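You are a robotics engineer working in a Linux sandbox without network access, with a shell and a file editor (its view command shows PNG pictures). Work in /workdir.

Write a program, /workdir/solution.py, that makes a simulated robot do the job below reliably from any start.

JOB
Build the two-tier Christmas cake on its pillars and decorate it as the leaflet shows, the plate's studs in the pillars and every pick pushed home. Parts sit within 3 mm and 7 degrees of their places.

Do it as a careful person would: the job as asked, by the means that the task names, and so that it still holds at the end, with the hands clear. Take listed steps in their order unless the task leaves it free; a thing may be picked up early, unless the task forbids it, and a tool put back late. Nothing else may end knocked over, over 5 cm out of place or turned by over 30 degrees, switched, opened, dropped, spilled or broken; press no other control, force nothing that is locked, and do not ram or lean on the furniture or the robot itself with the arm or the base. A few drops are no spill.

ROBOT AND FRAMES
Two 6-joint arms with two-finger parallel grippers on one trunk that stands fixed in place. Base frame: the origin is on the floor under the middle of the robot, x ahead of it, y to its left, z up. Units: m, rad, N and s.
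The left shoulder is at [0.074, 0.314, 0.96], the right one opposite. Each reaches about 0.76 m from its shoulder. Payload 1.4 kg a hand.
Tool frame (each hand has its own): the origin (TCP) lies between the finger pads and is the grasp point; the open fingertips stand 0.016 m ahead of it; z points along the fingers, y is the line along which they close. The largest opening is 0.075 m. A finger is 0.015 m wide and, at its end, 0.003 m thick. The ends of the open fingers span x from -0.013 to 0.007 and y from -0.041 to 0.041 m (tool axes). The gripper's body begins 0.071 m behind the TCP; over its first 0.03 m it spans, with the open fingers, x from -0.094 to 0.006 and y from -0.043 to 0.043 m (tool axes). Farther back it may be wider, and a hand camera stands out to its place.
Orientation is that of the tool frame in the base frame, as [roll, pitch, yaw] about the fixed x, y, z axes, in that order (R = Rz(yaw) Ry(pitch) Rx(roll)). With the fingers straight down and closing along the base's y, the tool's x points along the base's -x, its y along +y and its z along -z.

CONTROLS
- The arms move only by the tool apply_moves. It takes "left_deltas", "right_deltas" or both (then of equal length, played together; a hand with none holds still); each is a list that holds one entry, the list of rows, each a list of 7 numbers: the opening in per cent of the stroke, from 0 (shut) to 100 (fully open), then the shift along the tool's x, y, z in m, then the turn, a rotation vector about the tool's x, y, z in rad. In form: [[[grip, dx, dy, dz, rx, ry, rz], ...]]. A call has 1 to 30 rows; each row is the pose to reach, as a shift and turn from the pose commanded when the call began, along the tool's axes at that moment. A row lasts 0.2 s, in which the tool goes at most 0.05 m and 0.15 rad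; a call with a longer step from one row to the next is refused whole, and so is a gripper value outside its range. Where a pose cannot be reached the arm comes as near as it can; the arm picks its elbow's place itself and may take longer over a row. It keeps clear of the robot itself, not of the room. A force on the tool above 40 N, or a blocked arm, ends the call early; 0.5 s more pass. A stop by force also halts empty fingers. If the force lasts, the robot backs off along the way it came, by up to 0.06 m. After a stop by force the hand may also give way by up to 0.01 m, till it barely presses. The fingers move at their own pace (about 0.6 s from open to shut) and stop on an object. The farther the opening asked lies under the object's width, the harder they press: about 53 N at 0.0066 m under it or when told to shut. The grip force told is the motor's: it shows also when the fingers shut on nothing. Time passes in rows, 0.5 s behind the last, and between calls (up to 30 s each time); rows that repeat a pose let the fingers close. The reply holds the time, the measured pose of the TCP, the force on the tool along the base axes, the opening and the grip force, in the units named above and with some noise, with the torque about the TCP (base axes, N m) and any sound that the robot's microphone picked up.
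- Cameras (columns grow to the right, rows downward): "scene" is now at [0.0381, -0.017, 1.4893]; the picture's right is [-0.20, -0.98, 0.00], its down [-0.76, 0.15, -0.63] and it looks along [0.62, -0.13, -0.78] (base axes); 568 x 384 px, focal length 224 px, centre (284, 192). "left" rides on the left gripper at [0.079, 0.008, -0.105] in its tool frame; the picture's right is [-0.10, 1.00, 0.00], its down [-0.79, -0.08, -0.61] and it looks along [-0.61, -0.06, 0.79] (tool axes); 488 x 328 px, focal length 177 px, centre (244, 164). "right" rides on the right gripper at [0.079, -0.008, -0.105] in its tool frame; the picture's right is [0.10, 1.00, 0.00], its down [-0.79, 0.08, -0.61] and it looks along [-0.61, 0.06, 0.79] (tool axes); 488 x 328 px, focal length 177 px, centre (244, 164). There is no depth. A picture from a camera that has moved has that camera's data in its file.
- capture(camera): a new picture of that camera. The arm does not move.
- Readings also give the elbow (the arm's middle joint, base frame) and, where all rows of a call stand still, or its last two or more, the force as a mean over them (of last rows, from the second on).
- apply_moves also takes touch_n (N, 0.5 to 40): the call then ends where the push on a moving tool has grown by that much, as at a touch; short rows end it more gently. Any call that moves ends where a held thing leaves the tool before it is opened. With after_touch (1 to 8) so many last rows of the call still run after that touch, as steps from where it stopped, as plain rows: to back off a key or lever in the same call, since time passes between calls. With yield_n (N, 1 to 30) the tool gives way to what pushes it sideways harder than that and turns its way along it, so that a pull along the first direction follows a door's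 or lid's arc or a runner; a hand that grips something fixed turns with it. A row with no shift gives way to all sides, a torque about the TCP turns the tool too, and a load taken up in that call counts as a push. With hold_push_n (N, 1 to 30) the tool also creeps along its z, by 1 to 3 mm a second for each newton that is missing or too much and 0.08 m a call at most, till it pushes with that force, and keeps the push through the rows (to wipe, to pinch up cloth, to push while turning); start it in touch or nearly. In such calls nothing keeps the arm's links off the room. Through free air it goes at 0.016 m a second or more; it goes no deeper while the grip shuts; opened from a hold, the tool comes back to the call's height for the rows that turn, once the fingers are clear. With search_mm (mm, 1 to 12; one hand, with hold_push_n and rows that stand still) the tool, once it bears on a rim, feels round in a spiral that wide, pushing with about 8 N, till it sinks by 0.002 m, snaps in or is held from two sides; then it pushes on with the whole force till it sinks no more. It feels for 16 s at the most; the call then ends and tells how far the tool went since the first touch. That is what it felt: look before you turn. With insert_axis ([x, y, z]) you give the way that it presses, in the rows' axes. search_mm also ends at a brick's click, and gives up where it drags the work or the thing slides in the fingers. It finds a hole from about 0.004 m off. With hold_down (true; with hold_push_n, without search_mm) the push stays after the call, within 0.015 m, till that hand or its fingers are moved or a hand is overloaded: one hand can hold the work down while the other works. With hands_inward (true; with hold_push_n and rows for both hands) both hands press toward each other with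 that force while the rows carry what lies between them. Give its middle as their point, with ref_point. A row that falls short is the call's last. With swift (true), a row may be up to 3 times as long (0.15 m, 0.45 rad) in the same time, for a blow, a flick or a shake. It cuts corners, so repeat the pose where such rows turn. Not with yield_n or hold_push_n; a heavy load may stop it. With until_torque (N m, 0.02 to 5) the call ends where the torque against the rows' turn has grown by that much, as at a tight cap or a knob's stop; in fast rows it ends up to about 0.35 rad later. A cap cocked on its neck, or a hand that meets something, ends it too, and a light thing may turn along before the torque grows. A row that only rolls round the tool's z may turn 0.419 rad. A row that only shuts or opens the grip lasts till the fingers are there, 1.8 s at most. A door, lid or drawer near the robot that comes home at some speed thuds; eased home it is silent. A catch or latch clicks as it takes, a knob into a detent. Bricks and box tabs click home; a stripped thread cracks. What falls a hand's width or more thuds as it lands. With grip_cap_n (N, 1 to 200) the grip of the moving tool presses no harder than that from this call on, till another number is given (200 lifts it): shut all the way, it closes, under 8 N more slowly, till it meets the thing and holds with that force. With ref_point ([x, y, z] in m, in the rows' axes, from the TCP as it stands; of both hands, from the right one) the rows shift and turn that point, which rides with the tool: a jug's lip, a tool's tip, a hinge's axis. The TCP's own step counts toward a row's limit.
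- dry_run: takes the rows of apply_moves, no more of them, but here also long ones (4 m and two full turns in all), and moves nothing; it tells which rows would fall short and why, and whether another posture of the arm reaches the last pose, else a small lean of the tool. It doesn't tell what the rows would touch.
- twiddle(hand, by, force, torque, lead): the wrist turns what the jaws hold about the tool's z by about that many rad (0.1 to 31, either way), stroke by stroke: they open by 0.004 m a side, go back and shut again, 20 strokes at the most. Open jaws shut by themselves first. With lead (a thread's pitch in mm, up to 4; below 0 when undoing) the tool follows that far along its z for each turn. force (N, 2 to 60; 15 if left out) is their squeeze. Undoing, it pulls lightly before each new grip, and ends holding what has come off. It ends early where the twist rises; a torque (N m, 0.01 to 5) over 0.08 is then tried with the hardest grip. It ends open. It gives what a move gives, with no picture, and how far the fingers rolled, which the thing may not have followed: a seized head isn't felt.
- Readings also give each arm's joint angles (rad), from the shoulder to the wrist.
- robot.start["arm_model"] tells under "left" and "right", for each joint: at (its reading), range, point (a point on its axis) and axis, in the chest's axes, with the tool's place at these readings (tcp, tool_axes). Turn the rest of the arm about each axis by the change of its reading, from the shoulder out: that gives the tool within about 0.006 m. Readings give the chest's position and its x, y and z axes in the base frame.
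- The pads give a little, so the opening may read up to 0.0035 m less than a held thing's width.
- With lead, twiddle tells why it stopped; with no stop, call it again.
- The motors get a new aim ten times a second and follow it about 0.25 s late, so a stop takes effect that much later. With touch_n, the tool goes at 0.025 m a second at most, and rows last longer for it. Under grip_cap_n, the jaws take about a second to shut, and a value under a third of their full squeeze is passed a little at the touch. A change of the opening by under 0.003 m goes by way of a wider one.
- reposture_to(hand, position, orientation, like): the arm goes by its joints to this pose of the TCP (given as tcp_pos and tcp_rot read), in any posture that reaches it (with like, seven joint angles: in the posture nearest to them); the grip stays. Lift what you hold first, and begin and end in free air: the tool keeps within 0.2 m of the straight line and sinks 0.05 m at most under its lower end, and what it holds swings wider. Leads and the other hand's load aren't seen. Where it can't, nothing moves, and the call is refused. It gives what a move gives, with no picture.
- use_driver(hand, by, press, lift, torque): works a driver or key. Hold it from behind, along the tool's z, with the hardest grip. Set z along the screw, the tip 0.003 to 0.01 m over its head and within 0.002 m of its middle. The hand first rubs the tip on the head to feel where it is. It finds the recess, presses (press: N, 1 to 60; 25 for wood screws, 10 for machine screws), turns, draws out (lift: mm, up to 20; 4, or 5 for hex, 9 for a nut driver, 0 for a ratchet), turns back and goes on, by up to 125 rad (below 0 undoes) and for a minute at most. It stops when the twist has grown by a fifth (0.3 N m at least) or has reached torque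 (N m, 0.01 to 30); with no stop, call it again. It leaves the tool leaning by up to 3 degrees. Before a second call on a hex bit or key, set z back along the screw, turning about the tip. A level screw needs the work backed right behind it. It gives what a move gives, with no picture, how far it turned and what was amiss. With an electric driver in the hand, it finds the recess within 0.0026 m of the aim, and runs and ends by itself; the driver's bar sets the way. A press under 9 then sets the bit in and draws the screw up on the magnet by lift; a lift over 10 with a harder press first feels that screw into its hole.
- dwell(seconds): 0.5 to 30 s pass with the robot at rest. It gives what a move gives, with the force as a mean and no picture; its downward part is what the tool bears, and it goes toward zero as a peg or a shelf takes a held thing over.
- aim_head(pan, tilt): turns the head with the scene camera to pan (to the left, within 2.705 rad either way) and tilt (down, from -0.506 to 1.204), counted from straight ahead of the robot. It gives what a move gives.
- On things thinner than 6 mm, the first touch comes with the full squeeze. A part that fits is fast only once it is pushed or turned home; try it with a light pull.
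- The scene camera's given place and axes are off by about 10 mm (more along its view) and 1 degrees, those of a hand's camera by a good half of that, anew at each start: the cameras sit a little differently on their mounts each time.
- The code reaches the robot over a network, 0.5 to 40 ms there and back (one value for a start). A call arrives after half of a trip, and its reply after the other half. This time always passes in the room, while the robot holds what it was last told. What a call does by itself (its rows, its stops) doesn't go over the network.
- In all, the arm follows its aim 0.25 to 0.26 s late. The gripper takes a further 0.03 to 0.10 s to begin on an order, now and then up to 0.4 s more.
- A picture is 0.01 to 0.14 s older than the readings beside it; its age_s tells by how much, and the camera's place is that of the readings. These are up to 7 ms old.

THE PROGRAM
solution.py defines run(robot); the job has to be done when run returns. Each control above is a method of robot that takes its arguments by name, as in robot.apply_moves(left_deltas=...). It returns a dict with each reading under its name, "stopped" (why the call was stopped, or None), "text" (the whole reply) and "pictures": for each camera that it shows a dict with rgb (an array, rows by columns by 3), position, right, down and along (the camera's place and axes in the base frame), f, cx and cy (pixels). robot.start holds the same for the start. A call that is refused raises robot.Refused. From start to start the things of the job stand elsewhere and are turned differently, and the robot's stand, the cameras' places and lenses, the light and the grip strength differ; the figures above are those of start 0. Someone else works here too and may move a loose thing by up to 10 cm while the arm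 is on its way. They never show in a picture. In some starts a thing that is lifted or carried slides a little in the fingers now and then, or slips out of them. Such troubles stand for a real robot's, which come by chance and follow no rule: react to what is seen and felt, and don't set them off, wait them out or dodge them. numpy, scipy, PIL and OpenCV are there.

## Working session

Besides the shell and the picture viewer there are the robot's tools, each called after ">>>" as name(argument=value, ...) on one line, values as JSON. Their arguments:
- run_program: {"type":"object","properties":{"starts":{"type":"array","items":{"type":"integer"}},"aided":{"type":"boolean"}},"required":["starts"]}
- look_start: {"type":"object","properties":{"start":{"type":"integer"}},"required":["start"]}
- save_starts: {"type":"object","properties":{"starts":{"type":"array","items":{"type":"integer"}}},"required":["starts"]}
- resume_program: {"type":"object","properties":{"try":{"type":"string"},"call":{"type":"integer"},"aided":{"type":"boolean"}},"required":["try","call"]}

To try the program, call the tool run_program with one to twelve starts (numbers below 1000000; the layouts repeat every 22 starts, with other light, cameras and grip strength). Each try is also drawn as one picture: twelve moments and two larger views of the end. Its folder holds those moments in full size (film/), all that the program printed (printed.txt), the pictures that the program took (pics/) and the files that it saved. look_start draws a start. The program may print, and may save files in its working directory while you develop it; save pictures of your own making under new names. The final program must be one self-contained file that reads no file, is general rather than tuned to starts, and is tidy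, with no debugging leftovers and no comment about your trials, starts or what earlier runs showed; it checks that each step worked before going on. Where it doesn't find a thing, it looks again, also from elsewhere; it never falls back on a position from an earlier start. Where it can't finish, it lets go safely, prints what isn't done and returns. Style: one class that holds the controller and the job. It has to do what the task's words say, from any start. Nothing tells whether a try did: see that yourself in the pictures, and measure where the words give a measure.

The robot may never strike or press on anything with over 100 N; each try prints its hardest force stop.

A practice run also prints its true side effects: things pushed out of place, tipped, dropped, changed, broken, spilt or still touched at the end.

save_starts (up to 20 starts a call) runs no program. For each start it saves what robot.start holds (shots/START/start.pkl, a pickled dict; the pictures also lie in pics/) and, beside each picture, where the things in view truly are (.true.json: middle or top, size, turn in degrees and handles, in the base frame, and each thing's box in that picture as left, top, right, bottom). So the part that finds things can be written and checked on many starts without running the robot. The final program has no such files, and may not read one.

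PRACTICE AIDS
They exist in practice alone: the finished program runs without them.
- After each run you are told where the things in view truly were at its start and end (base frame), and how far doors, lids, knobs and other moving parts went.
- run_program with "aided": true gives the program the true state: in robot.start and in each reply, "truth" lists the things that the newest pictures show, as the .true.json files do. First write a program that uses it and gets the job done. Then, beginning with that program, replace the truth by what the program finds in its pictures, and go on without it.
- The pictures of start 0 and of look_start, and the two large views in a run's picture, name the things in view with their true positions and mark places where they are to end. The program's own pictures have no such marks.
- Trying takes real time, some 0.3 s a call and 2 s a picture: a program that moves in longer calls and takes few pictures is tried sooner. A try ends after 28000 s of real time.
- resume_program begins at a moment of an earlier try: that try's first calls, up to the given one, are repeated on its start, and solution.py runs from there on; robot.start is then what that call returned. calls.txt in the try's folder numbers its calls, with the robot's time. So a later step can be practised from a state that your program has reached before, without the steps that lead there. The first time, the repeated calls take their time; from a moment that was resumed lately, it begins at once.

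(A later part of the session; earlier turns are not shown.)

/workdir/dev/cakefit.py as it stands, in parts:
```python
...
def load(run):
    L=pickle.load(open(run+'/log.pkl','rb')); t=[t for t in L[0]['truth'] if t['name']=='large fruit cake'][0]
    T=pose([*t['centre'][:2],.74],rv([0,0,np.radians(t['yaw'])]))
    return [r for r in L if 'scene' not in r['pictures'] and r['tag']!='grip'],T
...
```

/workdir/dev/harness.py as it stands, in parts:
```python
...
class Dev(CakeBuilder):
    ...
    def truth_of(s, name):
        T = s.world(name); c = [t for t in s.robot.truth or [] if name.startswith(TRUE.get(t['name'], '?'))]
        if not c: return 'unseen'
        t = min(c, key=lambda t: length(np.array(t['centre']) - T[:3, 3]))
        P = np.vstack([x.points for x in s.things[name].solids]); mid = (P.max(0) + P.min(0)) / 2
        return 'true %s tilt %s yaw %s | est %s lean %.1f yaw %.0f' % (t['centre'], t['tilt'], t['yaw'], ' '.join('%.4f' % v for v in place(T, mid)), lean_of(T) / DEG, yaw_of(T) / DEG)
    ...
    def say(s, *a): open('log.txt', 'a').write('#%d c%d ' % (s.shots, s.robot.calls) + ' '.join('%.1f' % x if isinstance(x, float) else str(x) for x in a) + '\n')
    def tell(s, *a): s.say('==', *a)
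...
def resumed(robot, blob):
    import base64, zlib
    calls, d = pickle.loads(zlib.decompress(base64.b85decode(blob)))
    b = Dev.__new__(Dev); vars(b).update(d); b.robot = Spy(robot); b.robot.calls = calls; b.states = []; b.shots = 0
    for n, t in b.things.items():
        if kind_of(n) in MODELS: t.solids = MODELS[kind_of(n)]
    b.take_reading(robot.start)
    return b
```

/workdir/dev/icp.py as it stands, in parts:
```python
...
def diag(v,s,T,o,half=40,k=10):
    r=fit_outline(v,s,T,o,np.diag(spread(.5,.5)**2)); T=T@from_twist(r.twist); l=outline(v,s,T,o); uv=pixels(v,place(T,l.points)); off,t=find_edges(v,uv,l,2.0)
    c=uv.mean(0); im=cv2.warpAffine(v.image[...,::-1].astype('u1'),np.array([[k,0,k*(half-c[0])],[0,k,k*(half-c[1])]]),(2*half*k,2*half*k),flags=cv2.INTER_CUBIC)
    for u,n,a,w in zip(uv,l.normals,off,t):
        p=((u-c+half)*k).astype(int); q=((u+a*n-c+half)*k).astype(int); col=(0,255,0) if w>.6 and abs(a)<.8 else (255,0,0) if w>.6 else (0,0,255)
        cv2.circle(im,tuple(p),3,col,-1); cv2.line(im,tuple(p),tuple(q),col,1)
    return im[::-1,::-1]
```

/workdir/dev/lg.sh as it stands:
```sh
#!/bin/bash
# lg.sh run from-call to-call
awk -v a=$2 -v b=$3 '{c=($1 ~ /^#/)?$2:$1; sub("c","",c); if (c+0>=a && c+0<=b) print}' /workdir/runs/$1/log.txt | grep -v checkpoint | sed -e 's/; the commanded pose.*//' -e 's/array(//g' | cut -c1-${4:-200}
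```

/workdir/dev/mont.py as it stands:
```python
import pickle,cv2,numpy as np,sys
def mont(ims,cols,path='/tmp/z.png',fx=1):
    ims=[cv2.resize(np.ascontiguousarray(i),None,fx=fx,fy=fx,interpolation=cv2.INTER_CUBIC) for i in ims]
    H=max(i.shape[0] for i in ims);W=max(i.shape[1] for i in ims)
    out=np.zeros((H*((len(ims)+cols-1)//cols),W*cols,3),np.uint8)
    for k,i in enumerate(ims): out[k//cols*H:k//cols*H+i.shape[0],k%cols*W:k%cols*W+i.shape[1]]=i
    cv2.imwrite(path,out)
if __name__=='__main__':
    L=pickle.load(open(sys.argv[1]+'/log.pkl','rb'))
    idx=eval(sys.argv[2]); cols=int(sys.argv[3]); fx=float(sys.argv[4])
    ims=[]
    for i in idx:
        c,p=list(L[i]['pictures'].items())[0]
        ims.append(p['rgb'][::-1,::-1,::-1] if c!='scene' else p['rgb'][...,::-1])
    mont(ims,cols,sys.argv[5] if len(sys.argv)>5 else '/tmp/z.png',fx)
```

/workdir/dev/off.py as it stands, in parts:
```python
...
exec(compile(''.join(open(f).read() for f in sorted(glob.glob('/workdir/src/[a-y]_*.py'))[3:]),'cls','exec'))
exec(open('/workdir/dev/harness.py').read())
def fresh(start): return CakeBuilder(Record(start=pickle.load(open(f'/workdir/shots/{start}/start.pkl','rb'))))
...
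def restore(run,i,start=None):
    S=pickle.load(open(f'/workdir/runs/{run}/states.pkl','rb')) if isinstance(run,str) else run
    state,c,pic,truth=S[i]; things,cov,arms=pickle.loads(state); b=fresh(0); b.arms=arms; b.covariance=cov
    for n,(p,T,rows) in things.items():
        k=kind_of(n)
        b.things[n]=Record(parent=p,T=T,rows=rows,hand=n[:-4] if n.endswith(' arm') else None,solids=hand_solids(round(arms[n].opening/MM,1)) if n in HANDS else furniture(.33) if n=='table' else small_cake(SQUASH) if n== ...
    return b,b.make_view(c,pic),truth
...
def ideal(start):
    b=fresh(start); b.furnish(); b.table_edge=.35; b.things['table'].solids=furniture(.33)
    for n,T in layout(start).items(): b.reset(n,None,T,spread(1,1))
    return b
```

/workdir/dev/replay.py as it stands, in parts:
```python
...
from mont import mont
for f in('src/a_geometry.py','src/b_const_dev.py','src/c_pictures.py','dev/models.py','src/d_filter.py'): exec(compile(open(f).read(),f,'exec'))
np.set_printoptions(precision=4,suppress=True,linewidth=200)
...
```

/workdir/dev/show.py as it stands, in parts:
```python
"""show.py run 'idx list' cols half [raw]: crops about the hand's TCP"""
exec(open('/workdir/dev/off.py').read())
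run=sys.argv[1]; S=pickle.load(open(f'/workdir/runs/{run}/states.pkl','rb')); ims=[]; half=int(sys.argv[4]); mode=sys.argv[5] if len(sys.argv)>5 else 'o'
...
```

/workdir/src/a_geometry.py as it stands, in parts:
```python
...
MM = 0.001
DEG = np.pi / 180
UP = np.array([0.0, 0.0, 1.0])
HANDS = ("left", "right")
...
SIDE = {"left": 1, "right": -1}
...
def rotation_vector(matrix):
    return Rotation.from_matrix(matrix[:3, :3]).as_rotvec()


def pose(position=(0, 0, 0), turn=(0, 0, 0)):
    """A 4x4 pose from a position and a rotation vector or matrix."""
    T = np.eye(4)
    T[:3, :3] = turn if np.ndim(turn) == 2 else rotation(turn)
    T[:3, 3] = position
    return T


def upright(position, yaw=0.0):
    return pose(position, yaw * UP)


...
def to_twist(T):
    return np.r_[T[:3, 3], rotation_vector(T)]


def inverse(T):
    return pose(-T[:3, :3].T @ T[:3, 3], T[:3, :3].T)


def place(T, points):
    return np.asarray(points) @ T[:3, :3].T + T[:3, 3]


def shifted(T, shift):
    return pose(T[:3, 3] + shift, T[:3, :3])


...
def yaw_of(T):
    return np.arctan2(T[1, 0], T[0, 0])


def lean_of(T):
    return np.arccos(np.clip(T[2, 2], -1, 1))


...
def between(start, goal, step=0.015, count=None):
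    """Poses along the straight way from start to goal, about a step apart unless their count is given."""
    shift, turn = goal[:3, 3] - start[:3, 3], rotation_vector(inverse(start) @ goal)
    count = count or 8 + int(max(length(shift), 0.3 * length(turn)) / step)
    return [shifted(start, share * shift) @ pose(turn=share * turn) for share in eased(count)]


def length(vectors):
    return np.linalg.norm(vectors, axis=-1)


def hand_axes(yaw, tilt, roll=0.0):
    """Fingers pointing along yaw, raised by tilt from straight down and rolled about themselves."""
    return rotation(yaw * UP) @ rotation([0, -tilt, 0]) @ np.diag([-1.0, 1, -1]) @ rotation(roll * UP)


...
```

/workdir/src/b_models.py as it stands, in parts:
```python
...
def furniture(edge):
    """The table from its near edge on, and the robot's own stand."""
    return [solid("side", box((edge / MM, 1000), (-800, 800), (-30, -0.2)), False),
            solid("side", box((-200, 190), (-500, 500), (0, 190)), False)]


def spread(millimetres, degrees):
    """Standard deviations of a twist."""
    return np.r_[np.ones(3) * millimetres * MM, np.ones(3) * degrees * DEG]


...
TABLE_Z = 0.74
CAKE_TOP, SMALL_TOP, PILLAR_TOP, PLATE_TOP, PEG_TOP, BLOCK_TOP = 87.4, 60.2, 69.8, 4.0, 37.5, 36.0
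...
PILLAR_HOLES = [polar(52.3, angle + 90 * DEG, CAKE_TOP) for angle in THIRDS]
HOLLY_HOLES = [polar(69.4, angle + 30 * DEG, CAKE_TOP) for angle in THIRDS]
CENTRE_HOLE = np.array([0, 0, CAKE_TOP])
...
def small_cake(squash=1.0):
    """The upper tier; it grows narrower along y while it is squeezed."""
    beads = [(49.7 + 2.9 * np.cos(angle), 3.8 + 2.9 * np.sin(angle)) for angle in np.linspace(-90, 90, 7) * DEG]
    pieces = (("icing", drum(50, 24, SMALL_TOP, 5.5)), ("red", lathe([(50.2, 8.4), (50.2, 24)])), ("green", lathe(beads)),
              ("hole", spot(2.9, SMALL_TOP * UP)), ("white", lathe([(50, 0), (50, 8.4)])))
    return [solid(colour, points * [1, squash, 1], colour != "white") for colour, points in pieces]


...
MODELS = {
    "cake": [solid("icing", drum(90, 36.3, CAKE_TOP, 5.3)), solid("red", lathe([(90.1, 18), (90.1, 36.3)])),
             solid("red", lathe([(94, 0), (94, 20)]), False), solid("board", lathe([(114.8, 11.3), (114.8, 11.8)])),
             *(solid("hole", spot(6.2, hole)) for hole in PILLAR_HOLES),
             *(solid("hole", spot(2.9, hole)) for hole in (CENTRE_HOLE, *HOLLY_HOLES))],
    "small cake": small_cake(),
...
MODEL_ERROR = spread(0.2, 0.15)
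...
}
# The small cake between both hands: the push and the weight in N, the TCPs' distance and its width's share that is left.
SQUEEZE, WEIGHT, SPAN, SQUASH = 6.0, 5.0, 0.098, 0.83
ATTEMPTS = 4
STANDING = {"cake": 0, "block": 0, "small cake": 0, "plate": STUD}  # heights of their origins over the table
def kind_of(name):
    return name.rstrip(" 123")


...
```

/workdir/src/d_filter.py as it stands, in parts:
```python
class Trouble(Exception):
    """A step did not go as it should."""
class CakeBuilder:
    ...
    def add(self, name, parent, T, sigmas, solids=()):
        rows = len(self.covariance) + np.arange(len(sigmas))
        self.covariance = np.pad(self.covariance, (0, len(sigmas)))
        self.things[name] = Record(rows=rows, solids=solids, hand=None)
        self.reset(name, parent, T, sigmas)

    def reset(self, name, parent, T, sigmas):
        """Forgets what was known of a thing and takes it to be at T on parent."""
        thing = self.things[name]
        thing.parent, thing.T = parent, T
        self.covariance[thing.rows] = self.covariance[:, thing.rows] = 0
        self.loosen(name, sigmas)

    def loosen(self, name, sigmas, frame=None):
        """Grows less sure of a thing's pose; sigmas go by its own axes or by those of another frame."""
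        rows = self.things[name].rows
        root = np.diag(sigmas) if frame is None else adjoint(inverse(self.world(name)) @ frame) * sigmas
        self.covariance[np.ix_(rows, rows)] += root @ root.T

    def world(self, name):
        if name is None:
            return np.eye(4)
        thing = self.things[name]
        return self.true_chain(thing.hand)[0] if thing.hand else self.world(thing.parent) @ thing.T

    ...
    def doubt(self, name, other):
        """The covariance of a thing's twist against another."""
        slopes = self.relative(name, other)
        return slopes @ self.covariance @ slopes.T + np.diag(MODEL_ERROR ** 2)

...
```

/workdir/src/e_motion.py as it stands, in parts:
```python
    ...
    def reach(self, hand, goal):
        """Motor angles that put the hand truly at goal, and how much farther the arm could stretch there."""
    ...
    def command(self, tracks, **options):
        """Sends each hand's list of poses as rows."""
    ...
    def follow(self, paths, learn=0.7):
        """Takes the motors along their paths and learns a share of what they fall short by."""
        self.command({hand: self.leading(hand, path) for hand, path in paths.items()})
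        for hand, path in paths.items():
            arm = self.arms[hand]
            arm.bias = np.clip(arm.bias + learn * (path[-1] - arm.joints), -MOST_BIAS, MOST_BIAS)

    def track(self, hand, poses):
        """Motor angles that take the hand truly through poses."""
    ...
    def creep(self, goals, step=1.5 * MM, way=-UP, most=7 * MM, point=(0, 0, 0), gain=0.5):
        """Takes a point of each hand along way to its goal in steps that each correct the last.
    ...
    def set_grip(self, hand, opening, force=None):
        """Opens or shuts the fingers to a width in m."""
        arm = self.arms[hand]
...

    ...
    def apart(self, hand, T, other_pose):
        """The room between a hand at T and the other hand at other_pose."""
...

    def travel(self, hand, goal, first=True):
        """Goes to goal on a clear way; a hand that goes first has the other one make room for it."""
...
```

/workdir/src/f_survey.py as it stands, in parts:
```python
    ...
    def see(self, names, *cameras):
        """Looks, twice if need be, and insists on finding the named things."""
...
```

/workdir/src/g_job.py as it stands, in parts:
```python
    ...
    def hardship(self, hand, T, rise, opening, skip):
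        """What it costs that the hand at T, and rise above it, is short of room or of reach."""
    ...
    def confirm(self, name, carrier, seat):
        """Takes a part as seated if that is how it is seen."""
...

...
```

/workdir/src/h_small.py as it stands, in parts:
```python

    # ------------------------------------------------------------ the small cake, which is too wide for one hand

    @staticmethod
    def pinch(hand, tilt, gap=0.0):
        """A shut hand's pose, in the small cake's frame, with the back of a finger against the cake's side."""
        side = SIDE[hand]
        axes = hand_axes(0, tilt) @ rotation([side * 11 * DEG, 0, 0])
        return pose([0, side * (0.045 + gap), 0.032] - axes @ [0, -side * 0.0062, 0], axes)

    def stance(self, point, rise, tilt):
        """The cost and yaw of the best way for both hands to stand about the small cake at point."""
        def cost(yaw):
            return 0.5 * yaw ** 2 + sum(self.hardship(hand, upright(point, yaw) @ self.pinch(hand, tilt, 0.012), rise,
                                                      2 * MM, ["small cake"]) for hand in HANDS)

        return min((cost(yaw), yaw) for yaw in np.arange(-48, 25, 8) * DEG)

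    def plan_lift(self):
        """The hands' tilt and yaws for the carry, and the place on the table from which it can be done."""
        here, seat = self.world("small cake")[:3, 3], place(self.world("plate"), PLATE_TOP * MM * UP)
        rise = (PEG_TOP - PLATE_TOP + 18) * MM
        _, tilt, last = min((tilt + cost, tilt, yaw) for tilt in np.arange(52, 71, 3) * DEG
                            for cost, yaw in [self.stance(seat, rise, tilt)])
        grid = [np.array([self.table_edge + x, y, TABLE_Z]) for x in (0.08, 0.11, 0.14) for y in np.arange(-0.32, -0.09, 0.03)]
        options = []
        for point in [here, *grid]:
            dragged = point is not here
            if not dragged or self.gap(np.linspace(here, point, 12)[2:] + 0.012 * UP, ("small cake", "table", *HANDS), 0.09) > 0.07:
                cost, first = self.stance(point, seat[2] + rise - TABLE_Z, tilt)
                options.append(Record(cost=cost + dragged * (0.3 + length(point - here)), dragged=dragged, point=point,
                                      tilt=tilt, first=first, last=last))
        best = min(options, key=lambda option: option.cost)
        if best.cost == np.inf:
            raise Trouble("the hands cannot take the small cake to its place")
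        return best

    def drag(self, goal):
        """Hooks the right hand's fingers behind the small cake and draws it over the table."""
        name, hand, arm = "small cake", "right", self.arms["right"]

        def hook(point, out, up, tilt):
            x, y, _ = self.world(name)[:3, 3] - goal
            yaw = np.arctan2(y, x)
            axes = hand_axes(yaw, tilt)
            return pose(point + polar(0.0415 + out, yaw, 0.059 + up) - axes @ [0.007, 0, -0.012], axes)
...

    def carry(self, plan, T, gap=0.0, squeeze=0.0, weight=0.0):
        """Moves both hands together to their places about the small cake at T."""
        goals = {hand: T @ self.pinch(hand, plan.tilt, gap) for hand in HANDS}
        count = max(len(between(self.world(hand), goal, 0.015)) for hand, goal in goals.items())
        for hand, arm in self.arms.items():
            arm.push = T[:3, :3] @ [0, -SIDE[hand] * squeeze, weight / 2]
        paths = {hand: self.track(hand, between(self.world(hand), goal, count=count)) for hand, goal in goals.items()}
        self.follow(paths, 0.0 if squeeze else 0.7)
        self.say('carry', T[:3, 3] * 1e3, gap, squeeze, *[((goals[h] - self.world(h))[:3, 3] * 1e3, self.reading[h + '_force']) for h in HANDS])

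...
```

```bash
cd /workdir; python3 - <<'E'
import re
def sub(f,a,b):
    s=open(f).read(); assert s.count(a)==1,(f,a,s.count(a)); open(f,'w').write(s.replace(a,b))
sub('src/d_filter.py','Record(rows=rows, solids=solids, hand=None)','Record(rows=rows, solids=solids, hand=None, error=MODEL_ERROR)')
sub('src/d_filter.py','np.diag(MODEL_ERROR ** 2)','np.diag(self.things[name].error ** 2)')
sub('src/b_models.py','''# The small cake between both hands: the push and the weight in N, the TCPs' distance and its width's share that is left.
SQUEEZE, WEIGHT, SPAN, SQUASH = 6.0, 5.0, 0.098, 0.83
''','''# The small cake between both hands: the push and its weight in N, the hands' opening and their distance in m.
SQUEEZE, WEIGHT, CLASP, SPAN = 6.0, 5.0, 0.038, 0.074
SQUEEZED = Record(solids=small_cake(0.82), error=spread((0.3, 4, 0.3), 0.15))
FINGERTIPS = np.array([-0.0039, 0, 0.016])
''')
sub('dev/harness.py',"        if kind_of(n) in MODELS: t.solids = MODELS[kind_of(n)]\n","        if kind_of(n) in MODELS: t.solids = MODELS[kind_of(n)]\n        t.error = MODEL_ERROR\n")
sub('dev/off.py',"small_cake(SQUASH) if n=='small cake' and p=='right' else MODELS.get(k,()))","SQUEEZED.solids if n=='small cake' and p=='right' else MODELS.get(k,()),error=SQUEEZED.error if n=='small cake' and p=='right' else MODEL_ERROR)")
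s=open('src/h_small.py').read()
drag=s[s.index('    def drag('):s.index('    def carry(')]
new='''
    # ------------------------------------------------------------ the small cake, which is too wide for one hand

    @staticmethod
    def clasp(hand, tilt, gap=0.0):
        """A hand's pose, in the small cake's frame, with both fingertips against the cake's side."""
        side = SIDE[hand]
        axes = hand_axes(-side * 77 * DEG, tilt)
        return pose([-0.0092, side * (0.04 + gap), 0.032] - axes @ FINGERTIPS, axes)

    def stance(self, point, rise, tilts):
        """The best way for both hands to stand about the small cake at point and up to rise above it."""
        best = Record(cost=np.inf)
        for tilt, yaw in sorted(product(tilts * DEG, np.arange(-24, 25, 6) * DEG), key=lambda way: way[0] + way[1] ** 2):
            cost = tilt + yaw ** 2
            for hand, gap in product(HANDS, (0.02, -0.005)):
                if cost < best.cost:
                    T = upright(point, yaw) @ self.clasp(hand, tilt, gap)
                    cost += self.hardship(hand, T, rise, CLASP, ["small cake"])
            if cost < best.cost:
                best = Record(cost=cost, point=point, tilt=tilt, yaw=yaw)
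        return best

    def plan_lift(self):
        """The stance at a place on the table from which the small cake can be lifted."""
        here, tilts = self.world("small cake")[:3, 3], np.array([56])
        best = self.stance(here, 0.06, tilts)
        best.cost -= 0.3
        for x, y in product((0.075, 0.1, 0.125), np.arange(-0.29, -0.1, 0.03)):
            point = np.array([self.table_edge + x, y, TABLE_Z])
            way = np.linspace(here, point, 12)[2:] + 0.012 * UP
            if self.gap(way, ("small cake", "table", *HANDS), 0.09) > 0.07:
                option = self.stance(point, 0.06, tilts)
                option.cost += 0.3 * length(point - here)
                best = min(best, option, key=lambda stance: stance.cost)
        if best.cost == np.inf:
            raise Trouble("the hands cannot get round the small cake")
        return best

'''+drag+'''    def carry(self, stance, height=0.0, gap=0.0, squeeze=0.0, weight=0.0):
        """Moves both hands together to a stance, raised by height."""
        T = upright(stance.point + height * UP, stance.yaw)
        goals = {hand: T @ self.clasp(hand, stance.tilt, gap) for hand in HANDS}
        count = max(len(between(self.world(hand), goal)) for hand, goal in goals.items())
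        paths, tips = {}, pose(FINGERTIPS)
        for hand, goal in goals.items():
            self.arms[hand].push = T[:3, :3] @ [0, -SIDE[hand] * squeeze, weight / 2]
            way = between(self.world(hand) @ tips, goal @ tips, count=count)
            paths[hand] = self.track(hand, [step @ inverse(tips) for step in way])
        self.follow(paths, 0.0 if squeeze else 0.7)
        self.say('carry', T[:3, 3] * 1e3, gap * 1e3, squeeze, 'span', self.span() * 1e3, *[((goals[h] - self.world(h))[:3, 3] * 1e3, self.reading[h + '_force']) for h in HANDS])

    def span(self):
        return length(place(self.world("left") - self.world("right"), FINGERTIPS))

    def fetch(self):
        """Brings the small cake to where both hands can lift it."""
        for _ in range(3):
            stance = self.plan_lift()
            self.tell('plan', stance.point * 1e3, stance.yaw / DEG, stance.cost, self.reading['time'])
            if length(stance.point - self.world("small cake")[:3, 3]) < MM:
                return stance
            self.drag(stance.point)
        raise Trouble("the small cake does not come within reach")

    def see_held(self):
        """Looks at the small cake between the hands; tells how far it has sunk in them."""
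        self.loosen("small cake", spread(1.5, (1.5, 1.5, 0)))
        self.see(["small cake"], *HANDS)
        tips = [place(inverse(self.world("small cake")) @ self.world(hand), FINGERTIPS) for hand in HANDS]
        self.say('held', (self.world('small cake') - self.world('plate'))[:3, 3] * 1e3, rotation_vector(self.world('small cake')) / DEG, *[t * 1e3 for t in tips], self.truth_of('small cake'), self.reading['time'])
        return np.mean(tips, axis=0)[2] - 0.032

    def over_peg(self):
        """How far the small cake is seen to be beside the peg and over its top, in mm."""
        self.see_held()
        x, y, z = (inverse(self.world("plate")) @ self.world("small cake"))[:3, 3] / MM
        return np.hypot(x, y), z - PEG_TOP

    def steer(self, height, step, gain=0.5):
        """Brings the small cake upright to a height over the peg, at an even squeeze."""
        cake, slack = self.world("small cake"), self.span() - SPAN
        goal = upright(place(self.world("plate"), (PEG_TOP + height) * MM * UP), yaw_of(cake))
        held = {hand: shifted(inverse(cake) @ self.world(hand), [0, -SIDE[hand] * slack / 2, 0]) for hand in HANDS}
        self.creep({hand: goal @ held[hand] for hand in HANDS}, step * MM, most=0.012, point=FINGERTIPS, gain=gain)

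    def thread(self):
        """Sets the mouth of the small cake's hole on the peg."""
        self.over_peg()
        for _ in range(4):
            for height in (9, 5, 5, 5):
                self.steer(height, 1.5)
                if self.over_peg()[0] < 1.8 and height == 5:
                    break
            for _ in range(2):
                self.steer(-6, 1.5, 0.35)
                beside, over = self.over_peg()
                if over < -3 and beside < 3.5:
                    return
        raise Trouble("the small cake does not find the peg")

    def let_go(self):
        """Eases the hands apart. The hole under the small cake only takes the peg once the squeeze is off."""
        for _ in range(6):
            across = place(self.world("left") - self.world("right"), FINGERTIPS) / self.span()
            self.command({hand: [shifted(arm.command, k * MM * (2 * SIDE[hand] * across - UP)) for k in range(1, 5)]
                          for hand, arm in self.arms.items()})
            self.say('let go', self.span() * 1e3, *[self.reading[h + '_force'] for h in HANDS])
            if self.span() > 0.095:
                break

    def stack(self):
        """Takes the small cake between the fingertips of both hands and sets it on the plate."""
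        name, seat = "small cake", pose(PLATE_TOP * MM * UP)
        start = self.fetch()
        end = self.stance(place(self.world("plate"), seat[:3, 3]) + 0.025 * UP, 0.03, np.arange(56, 81, 3))
        if end.cost == np.inf:
            raise Trouble("the hands cannot take the small cake to its place")
        self.tell('end', end.tilt / DEG, end.yaw / DEG, end.cost)
        high = Record(point=np.r_[start.point[:2], end.point[2]], tilt=end.tilt, yaw=start.yaw)
        for hand in HANDS[::-1]:
            self.set_grip(hand, CLASP)
            self.travel(hand, upright(start.point + 0.06 * UP, start.yaw) @ self.clasp(hand, start.tilt, 0.025), False)
            self.see([name], hand)
            start.point = self.world(name)[:3, 3]
        self.carry(start, 0, 0.02)
        self.see([name], *HANDS)
        start.point = self.world(name)[:3, 3]
        self.carry(start, 0, 0.012)
        self.carry(start, 0, 0, SQUEEZE)
        self.reset(name, "right", inverse(self.world("right")) @ upright(start.point, start.yaw), spread(4, (3, 3, 0.5)))
        vars(self.things[name]).update(vars(SQUEEZED))
        try:
            self.carry(start, 0.025, 0, SQUEEZE, WEIGHT)
            if self.see_held() > 0.016:
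                raise Trouble("the small cake slides in the hands")
            self.carry(high, 0.025, 0, SQUEEZE, WEIGHT)
            height = 0.025 + max(self.see_held(), 0)
            self.carry(high, height, 0, SQUEEZE, WEIGHT) if height > 0.035 else None
            self.carry(end, height, 0, SQUEEZE, WEIGHT)
            self.thread()
        finally:
            pass
        self.let_go()
        vars(self.things[name]).update(solids=MODELS[name], error=MODEL_ERROR)
        self.reset(name, "plate", seat, spread(3, 3))
        self.carry(end, 0, 0.02)
        self.see([name], *HANDS)
        self.tell('released', to_twist(inverse(seat) @ self.things[name].T) * [1e3, 1e3, 1e3, 57, 57, 57], self.truth_of(name))
        self.confirm(name, "plate", seat)
'''
open('src/h_small.py','w').write(new)
E
cat > /tmp/plans2.py <<'E'
exec(open('/workdir/dev/off.py').read())
for s in eval(sys.argv[1]):
    b=ideal(s); b.table_edge=.36; b.things['table'].solids=furniture(.34)
    C=b.world('cake')
    b.reset('plate','cake',pose((CAKE_TOP+PILLAR_TOP+1.5)*MM*UP),spread(1,1))
    for k in range(3): b.reset('pillar %d'%(k+1),'cake',pose(PILLAR_HOLES[k]*MM),spread(1,1)); b.reset('holly %d'%(k+1),'cake',pose(HOLLY_HOLES[k]*MM),spread(1,1))
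    b.reset('tree','cake',pose(CENTRE_HOLE*MM),spread(1,1))
    t0=time.time()
    try:
        a=b.plan_lift(); t1=time.time(); e=b.stance(place(b.world('plate'),PLATE_TOP*MM*UP)+.025*UP,.03,np.arange(56,81,3))
        sp=[min(b.reach(h,upright(np.r_[a.point[:2],z],a.yaw)@b.clasp(h,t,g))[1] for h in HANDS)*1e3 for z,t,g in ((.74,a.tilt,.02),(.8,a.tilt,.025),(.86,(a.tilt+e.tilt)/2,0),(.965,e.tilt,0))]
        print(s,C[:2,3]*1e3,'start',a.point[:2]*1e3,'yaw %.0f cost %.2f'%(a.yaw/DEG,a.cost),'| end tilt %.0f yaw %.0f cost %.2f'%(e.tilt/DEG,e.yaw/DEG,e.cost),np.array(sp),'%.1f %.1f s'%(t1-t0,time.time()-t1))
    except Trouble as e: print(s,e)
E
python3 /tmp/plans2.py 'range(0,11)' > /tmp/p1.txt & python3 /tmp/plans2.py 'range(11,22)' > /tmp/p2.txt; wait; cat /tmp/p1.txt /tmp/p2.txt
```

```text
0 [570.0 27.0] start [460.0 -170.0] yaw 0 cost 1.02 | end tilt 56 yaw 0 cost 0.98 [129.7 129.1 102.3 62.6] 2.6 0.1 s
1 [556.0 -41.0] start [460.0 -290.0] yaw 0 cost 1.03 | end tilt 56 yaw 0 cost 0.98 [49.6 50.8 22.8 -1000.0] 1.7 0.1 s
2 [598.0 -34.0] start [485.0 -260.0] yaw 0 cost 1.05 | end tilt 62 yaw 0 cost 1.08 [53.3 54.0 37.2 -1000.0] 1.1 0.5 s
3 [551.0 -42.0] start [435.0 -290.0] yaw 0 cost 1.05 | end tilt 56 yaw 0 cost 0.98 [66.2 -1000.0 38.6 -1000.0] 1.9 0.1 s
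4 [539.0 -44.0] start [435.0 -260.0] yaw 0 cost 1.05 | end tilt 56 yaw 0 cost 0.98 [88.5 89.4 60.6 -1000.0] 2.2 0.1 s
5 [564.0 -54.0] start [460.0 -290.0] yaw 0 cost 1.03 | end tilt 56 yaw 0 cost 0.98 [49.6 50.8 22.8 -1000.0] 1.7 0.1 s
6 [617.0 -50.0] start [485.0 -260.0] yaw 0 cost 1.03 | end tilt 68 yaw 0 cost 1.19 [52.9 53.7 46.4 -1000.0] 1.4 1.1 s
7 [538.0 -15.0] start [435.0 -230.0] yaw 0 cost 1.05 | end tilt 56 yaw 0 cost 0.98 [110.2 110.7 82.1 44.6] 2.7 0.1 s
8 [568.0 -75.0] start [460.0 -290.0] yaw 0 cost 1.03 | end tilt 59 yaw 0 cost 1.03 [49.4 50.6 27.8 -1000.0] 1.1 0.3 s
9 [575.0 -53.0] start [460.0 -260.0] yaw 0 cost 1.04 | end tilt 59 yaw 0 cost 1.03 [70.9 71.7 49.1 -1000.0] 1.1 0.3 s
10 [577.0 8.0] start [485.0 -260.0] yaw 0 cost 1.02 | end tilt 56 yaw 0 cost 0.98 [52.9 53.6 26.8 -1000.0] 2.0 0.1 s
11 [543.0 -44.0] start [435.0 -290.0] yaw 0 cost 1.05 | end tilt 56 yaw 0 cost 0.98 [66.4 -1000.0 38.8 -1000.0] 2.0 0.1 s
12 [618.0 -38.0] start [485.0 -230.0] yaw 0 cost 1.01 | end tilt 68 yaw 0 cost 1.19 [72.9 73.2 66.3 55.5] 1.4 1.1 s
13 [627.0 15.0] start [485.0 -230.0] yaw 0 cost 1.03 | end tilt 71 yaw 0 cost 1.24 [72.9 73.3 71.0 -1000.0] 1.7 1.2 s
14 [541.0 -16.0] start [435.0 -260.0] yaw 0 cost 0.99 | end tilt 56 yaw 0 cost 0.98 [88.5 89.4 60.7 -1000.0] 3.2 0.1 s
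15 [550.0 -26.0] start [460.0 -290.0] yaw 0 cost 1.05 | end tilt 56 yaw 0 cost 0.98 [49.7 50.9 22.9 -1000.0] 2.3 0.1 s
16 [541.0 -41.0] start [435.0 -260.0] yaw 0 cost 1.06 | end tilt 56 yaw 0 cost 0.98 [88.8 89.6 60.9 -1000.0] 2.0 0.1 s
17 [596.0 -71.0] start [485.0 -260.0] yaw 0 cost 1.03 | end tilt 65 yaw 0 cost 1.13 [53.2 53.9 41.9 -1000.0] 1.1 0.8 s
18 [594.0 -33.0] start [485.0 -260.0] yaw 0 cost 1.03 | end tilt 62 yaw 0 cost 1.08 [52.9 53.6 36.8 -1000.0] 1.4 0.5 s
19 [555.0 -25.0] start [460.0 -290.0] yaw 0 cost 1.05 | end tilt 56 yaw 0 cost 0.98 [49.5 50.7 22.7 -1000.0] 2.0 0.1 s
20 [617.0 -16.0] start [532.0 -236.0] yaw 6 cost 0.69 | end tilt 68 yaw 0 cost 1.19 [45.7 42.3 38.4 -1000.0] 1.6 0.9 s
21 [601.0 -55.0] start [485.0 -260.0] yaw 0 cost 1.04 | end tilt 65 yaw 0 cost 1.13 [53.3 54.0 42.0 -1000.0] 1.0 0.7 s
```

```bash
cd /workdir; dev/lg.sh 032_start0 200 310 170 | sed -e 's/| est.*//' | head -50; python3 - <<'E'
exec(open('/workdir/dev/off.py').read())
np.set_printoptions(formatter={'float': lambda x: '%.2f' % x})
for run in ('032_start0','032_start1','032_start4','032_start13','032_start14'):
    S=pickle.load(open(f'runs/{run}/states.pkl','rb')); L=open(f'runs/{run}/fits.txt').read().splitlines()
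    for i,l in enumerate(L):
        c=int(l.split()[1][1:])
        if 255<c<275 and S[i][1]=='left':
            b,v,t=restore(S,i); print(run,i,c,b.arms['left'].load,b.arms['left'].joints,180-lean_of(b.world('left'))/DEG); break
E
```

```text
#60 c200 tip [-0.4 -1.9 21.7] lean [-0.2 -0.1 -0.6] [-3.7, 1.0, -1.3] true [0.615, 0.081, 0.866] tilt 2 yaw -40.0 
#62 c203 tip [0.2 -1.4 12.9] lean [-0.1 -0.1 -0.5] [1.0, -1.0, 1.1] true [0.616, 0.081, 0.857] tilt 2 yaw -40.0 
#64 c210 tip [-0.3 -0.3 7.2] lean [-0.1 0.2 0.0] [0.4, 0.3, 0.9] true [0.616, 0.083, 0.851] tilt 2 yaw -39.0 
#66 c221 tip [-0.3 -0.2 -5.8] lean [-0.0 -0.2 0.0] [1.3, -0.9, 1.2] true [0.616, 0.083, 0.838] tilt 2 yaw -39.0 
#68 c229 tip [0.8 0.0 -19.0] lean [0.2 -1.1 0.0] [-0.1, 0.9, 1.6] true [0.617, 0.082, 0.825] tilt 3 yaw -39.0 
#70 c234 tip [1.1 0.1 -19.4] lean [-0.1 -0.8 -0.0] [-3.7, 3.0, -0.4] true [0.617, 0.082, 0.824] tilt 2 yaw -39.0 
#72 c238 == holly 2 [0.5 -0.1 0.2 -0.6 -0.6 0.4] true [0.617, 0.082, 0.824] tilt 0 yaw -39.0 
#72 c238 == holly 1 left tilt 15 cost 0.75 303.5
#76 c256 at grasp [0.3 1.8 -0.1 -0.4 0.0 0.0]
#77 c260 at grasp [-0.5 1.1 -0.0 -0.3 -0.1 0.1]
#79 c264 in hand 18.3 [0.0 -2.0 -1.0 1.6 0.7 0.1] true [0.372, 0.327, 0.807] tilt 1 yaw -80.0 
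#81 c269 tip [-1.5 -0.7 19.5] lean [1.9 0.6 -0.3] [-2.9, 2.0, -1.2] true [0.5, 0.042, 0.865] tilt 4 yaw -121.0 
#83 c272 tip [-0.5 -1.4 14.7] lean [0.4 0.4 -0.3] [-3.7, 2.0, -0.5] true [0.499, 0.042, 0.86] tilt 6 yaw -121.0 
#85 c280 tip [1.1 -4.4 0.1] lean [-1.1 -0.3 -0.3] [-1.6, 2.2, 0.3] true [0.495, 0.042, 0.846] tilt 7 yaw -121.0 
#87 c288 tip [1.3 0.6 6.2] lean [0.7 -0.1 -0.1] [-2.2, 1.0, -0.3] true [0.5, 0.04, 0.852] tilt 6 yaw -121.0 
#89 c298 tip [1.1 -4.7 0.2] lean [-0.1 -0.0 -0.3] [2.3, -2.1, -0.4] true [0.497, 0.042, 0.846] tilt 9 yaw -121.0 
#89 c298 == TROUBLE the left hand cannot reach that far 377.3
c301 == STOPPED stopped in row 27 (left hand): the held thing left the tool
c301 == SOUND ['heard: thud, thud']
#89 c301 == TROUBLE the robot was stopped: stopped in row 27 (left hand): the held thing left the tool
#89 c302 == LOST holly 1 true [0.617, 0.082, 0.824] tilt 0 yaw -39.0 
032_start0 75 256 None [-0.08 0.31 2.26 0.26 1.64 0.16] 15.605522210909442
032_start1 76 257 holly 1 [0.07 0.36 2.26 0.00 1.76 0.31] 30.897336204035895
032_start4 78 257 holly 3 [0.73 1.03 0.66 1.01 1.55 -0.02] 22.476615566390535
032_start13 81 258 holly 3 [0.46 0.99 0.83 0.86 1.57 0.15] 27.61802612192787
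032_start14 75 257 holly 2 [0.47 1.01 0.74 0.83 1.57 0.03] 28.900359966566754
```

```bash
cd /workdir && ls -la src dev && wc -l src/*.py && cat src/a_geometry.py
```

```text
dev:
total 656
drwxr-xr-x 2 agent agent   4096 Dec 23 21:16 .
drwxr-xr-x 8 agent agent   4096 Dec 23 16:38 ..
-rw-r--r-- 1 agent agent   2485 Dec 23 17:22 G.json
-rw-r--r-- 1 agent agent    912 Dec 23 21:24 blob.py
-rw-r--r-- 1 agent agent    250 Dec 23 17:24 build.py
-rw-r--r-- 1 agent agent    744 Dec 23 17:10 bundle.py
-rw-r--r-- 1 agent agent   5326 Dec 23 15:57 cakefit.py
-rw-r--r-- 1 agent agent   2017 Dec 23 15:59 errm.py
-rw-r--r-- 1 agent agent   1927 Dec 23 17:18 errm2.py
-rw-r--r-- 1 agent agent   4793 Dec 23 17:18 fingerfit.py
-rw-r--r-- 1 agent agent   2135 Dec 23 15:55 geo.py
-rw-r--r-- 1 agent agent   4893 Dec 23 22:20 harness.py
-rw-r--r-- 1 agent agent   1924 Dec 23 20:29 icp.py
-rw-r--r-- 1 agent agent   2636 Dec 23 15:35 kin.py
-rwxr-xr-x 1 agent agent    251 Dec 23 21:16 lg.sh
-rw-r--r-- 1 agent agent   3703 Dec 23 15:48 lib.py
-rw-r--r-- 1 agent agent   3385 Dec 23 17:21 models.py
-rw-r--r-- 1 agent agent    818 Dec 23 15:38 mont.py
-rw-r--r-- 1 agent agent   1283 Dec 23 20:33 names.py
-rw-r--r-- 1 agent agent   2634 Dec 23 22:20 off.py
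-rw-r--r-- 1 agent agent   3951 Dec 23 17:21 partfit.py
-rw-r--r-- 1 agent agent 556911 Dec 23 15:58 poses.pkl
-rw-r--r-- 1 agent agent   3396 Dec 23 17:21 replay.py
-rw-r--r-- 1 agent agent   1171 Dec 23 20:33 show.py
-rw-r--r-- 1 agent agent   5388 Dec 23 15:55 vis.py

src:
total 96
drwxr-xr-x 2 agent agent  4096 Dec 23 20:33 .
drwxr-xr-x 8 agent agent  4096 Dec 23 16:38 ..
-rw-r--r-- 1 agent agent  6029 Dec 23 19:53 a_geometry.py
-rw-r--r-- 1 agent agent  7202 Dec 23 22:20 b_models.py
-rw-r--r-- 1 agent agent 11816 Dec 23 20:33 c_pictures.py
-rw-r--r-- 1 agent agent 13994 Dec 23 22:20 d_filter.py
-rw-r--r-- 1 agent agent 10816 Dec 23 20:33 e_motion.py
-rw-r--r-- 1 agent agent  3003 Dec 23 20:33 f_survey.py
-rw-r--r-- 1 agent agent  9177 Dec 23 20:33 g_job.py
-rw-r--r-- 1 agent agent  9981 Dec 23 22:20 h_small.py
-rw-r--r-- 1 agent agent  3796 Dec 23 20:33 i_order.py
  186 src/a_geometry.py
  121 src/b_models.py
  220 src/c_pictures.py
  272 src/d_filter.py
  204 src/e_motion.py
   53 src/f_survey.py
  180 src/g_job.py
  186 src/h_small.py
   80 src/i_order.py
 1502 total
"""Builds and decorates the two-tier Christmas cake.

One Kalman filter holds the pose of every thing together with the errors of the joints and of the
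camera mounts. It is fed by fitting the outlines of simple solid models to the pictures, so parts are
steered by where they are seen to be rather than by the arms' readings.
"""
from functools import lru_cache
from itertools import product
from types import SimpleNamespace as Record

import cv2
import numpy as np
from scipy.ndimage import gaussian_filter1d
from scipy.spatial import ConvexHull
from scipy.spatial.transform import Rotation

MM = 0.001
DEG = np.pi / 180
UP = np.array([0.0, 0.0, 1.0])
HANDS = ("left", "right")
OTHER = {"left": "right", "right": "left"}
SIDE = {"left": 1, "right": -1}
JOINTS = [0, 1, 3, 4, 5, 6]


# ---------------------------------------------------------------- poses

def rotation(vector):
    return cv2.Rodrigues(np.array(vector, float))[0]


def rotation_vector(matrix):
    return Rotation.from_matrix(matrix[:3, :3]).as_rotvec()


def pose(position=(0, 0, 0), turn=(0, 0, 0)):
    """A 4x4 pose from a position and a rotation vector or matrix."""
    T = np.eye(4)
    T[:3, :3] = turn if np.ndim(turn) == 2 else rotation(turn)
    T[:3, 3] = position
    return T


def upright(position, yaw=0.0):
    return pose(position, yaw * UP)


def from_twist(twist):
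    return pose(twist[:3], twist[3:6])


def to_twist(T):
    return np.r_[T[:3, 3], rotation_vector(T)]


def inverse(T):
    return pose(-T[:3, :3].T @ T[:3, 3], T[:3, :3].T)


def place(T, points):
    return np.asarray(points) @ T[:3, :3].T + T[:3, 3]


def shifted(T, shift):
    return pose(T[:3, 3] + shift, T[:3, :3])


def backed(T, distance):
    """A hand's pose drawn back along its fingers and upward."""
    return shifted(T, 0.6 * distance * (UP - T[:3, 2]))


def adjoint(T):
    """Carries a twist from the frame T to the frame that T is given in."""
    R = T[:3, :3]
    return np.block([[R, np.cross(T[:3, 3], R.T).T], [np.zeros((3, 3)), R]])


def yaw_of(T):
    return np.arctan2(T[1, 0], T[0, 0])


def lean_of(T):
    return np.arccos(np.clip(T[2, 2], -1, 1))


def wrap(angle, period=2 * np.pi):
    return (angle + period / 2) % period - period / 2


def polar(radius, angle, z=0.0):
    return np.array([radius * np.cos(angle), radius * np.sin(angle), z])


def ramp(x, zero, one):
    return np.clip((x - zero) / (one - zero), 0, 1)


def eased(count):
    """Shares of a way for a move of count rows that starts and ends softly."""
    shares = np.arange(1, count + 1) / count
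    return shares ** 2 * (3 - 2 * shares)


def between(start, goal, step=0.015, count=None):
    """Poses along the straight way from start to goal, about a step apart unless their count is given."""
    shift, turn = goal[:3, 3] - start[:3, 3], rotation_vector(inverse(start) @ goal)
    count = count or 8 + int(max(length(shift), 0.3 * length(turn)) / step)
    return [shifted(start, share * shift) @ pose(turn=share * turn) for share in eased(count)]


def length(vectors):
    return np.linalg.norm(vectors, axis=-1)


def hand_axes(yaw, tilt, roll=0.0):
    """Fingers pointing along yaw, raised by tilt from straight down and rolled about themselves."""
    return rotation(yaw * UP) @ rotation([0, -tilt, 0]) @ np.diag([-1.0, 1, -1]) @ rotation(roll * UP)


# ---------------------------------------------------------------- solids (sizes in mm)

def solid(colour, points, traced=True):
    """A convex solid; the outline of a traced one is looked for in the pictures."""
    points = np.asarray(points, float) * MM
    middle = (points.max(0) + points.min(0)) / 2
    hull = ConvexHull(points)
    return Record(colour=colour, points=points, planes=np.unique(np.round(hull.equations, 6), axis=0), traced=traced,
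                  middle=middle, radius=length(points - middle).max(), faces=points[hull.simplices], area=hull.area)


def moved(body, T):
    return Record(**{**vars(body), "points": place(T, body.points), "middle": place(T, body.middle),
                     "planes": body.planes @ inverse(T)})


def skin(solids):
    """Points scattered over the surface of solids, some millimetres apart."""
    random, points = np.random.default_rng(0), []
    for body in solids:
        areas = length(np.cross(body.faces[:, 1] - body.faces[:, 0], body.faces[:, 2] - body.faces[:, 0]))
        count = int(min(body.area / (4 * MM) ** 2, 300))
        faces = body.faces[random.choice(len(areas), count, p=areas / areas.sum())]
        points += [body.points, np.einsum("nk,nki->ni", random.dirichlet([0.6] * 3, count), faces)]
    return np.vstack(points)


def distance_to(solids, points, most):
    """About the least distance from points to solids, up to most; negative inside."""
    for body in solids:
        near = points[length(points - body.middle) < body.radius + most]
        if len(near):
            most = min(most, (near @ body.planes[:, :3].T + body.planes[:, 3]).max(1).min())
    return most


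def lathe(profile, at=(0, 0, 0)):
    radius, z = np.array(profile, float).T
    count = 48 if radius.max() > 30 else 16
    angles = np.arange(count) * 2 * np.pi / count
    radius = radius * (1 + np.pi ** 2 / (3 * count ** 2))
    rings = [np.outer(radius, np.cos(angles)), np.outer(radius, np.sin(angles)), np.outer(z, np.ones(count))]
    return np.stack(rings, -1).reshape(-1, 3) + at


def ball(radius, at):
    angles = np.linspace(0.15, np.pi - 0.15, 9)
    return lathe(1.01 * radius * np.c_[np.sin(angles), np.cos(angles)], at)


def box(xs, ys, zs):
    return np.array([(x, y, z) for x in xs for y in ys for z in zs], float)


def spot(radius, at):
    return lathe([(radius, 0.0), (radius, 0.05)], at)


def turned(points, vector):
    return np.asarray(points, float) @ rotation(vector).T


def drum(radius, bottom, top, rounding):
    angles = np.linspace(0, np.pi / 2, 4)
    shoulder = np.c_[radius - rounding * (1 - np.cos(angles)), top - rounding * (1 - np.sin(angles))]
    return lathe([(radius, bottom), *shoulder])
```

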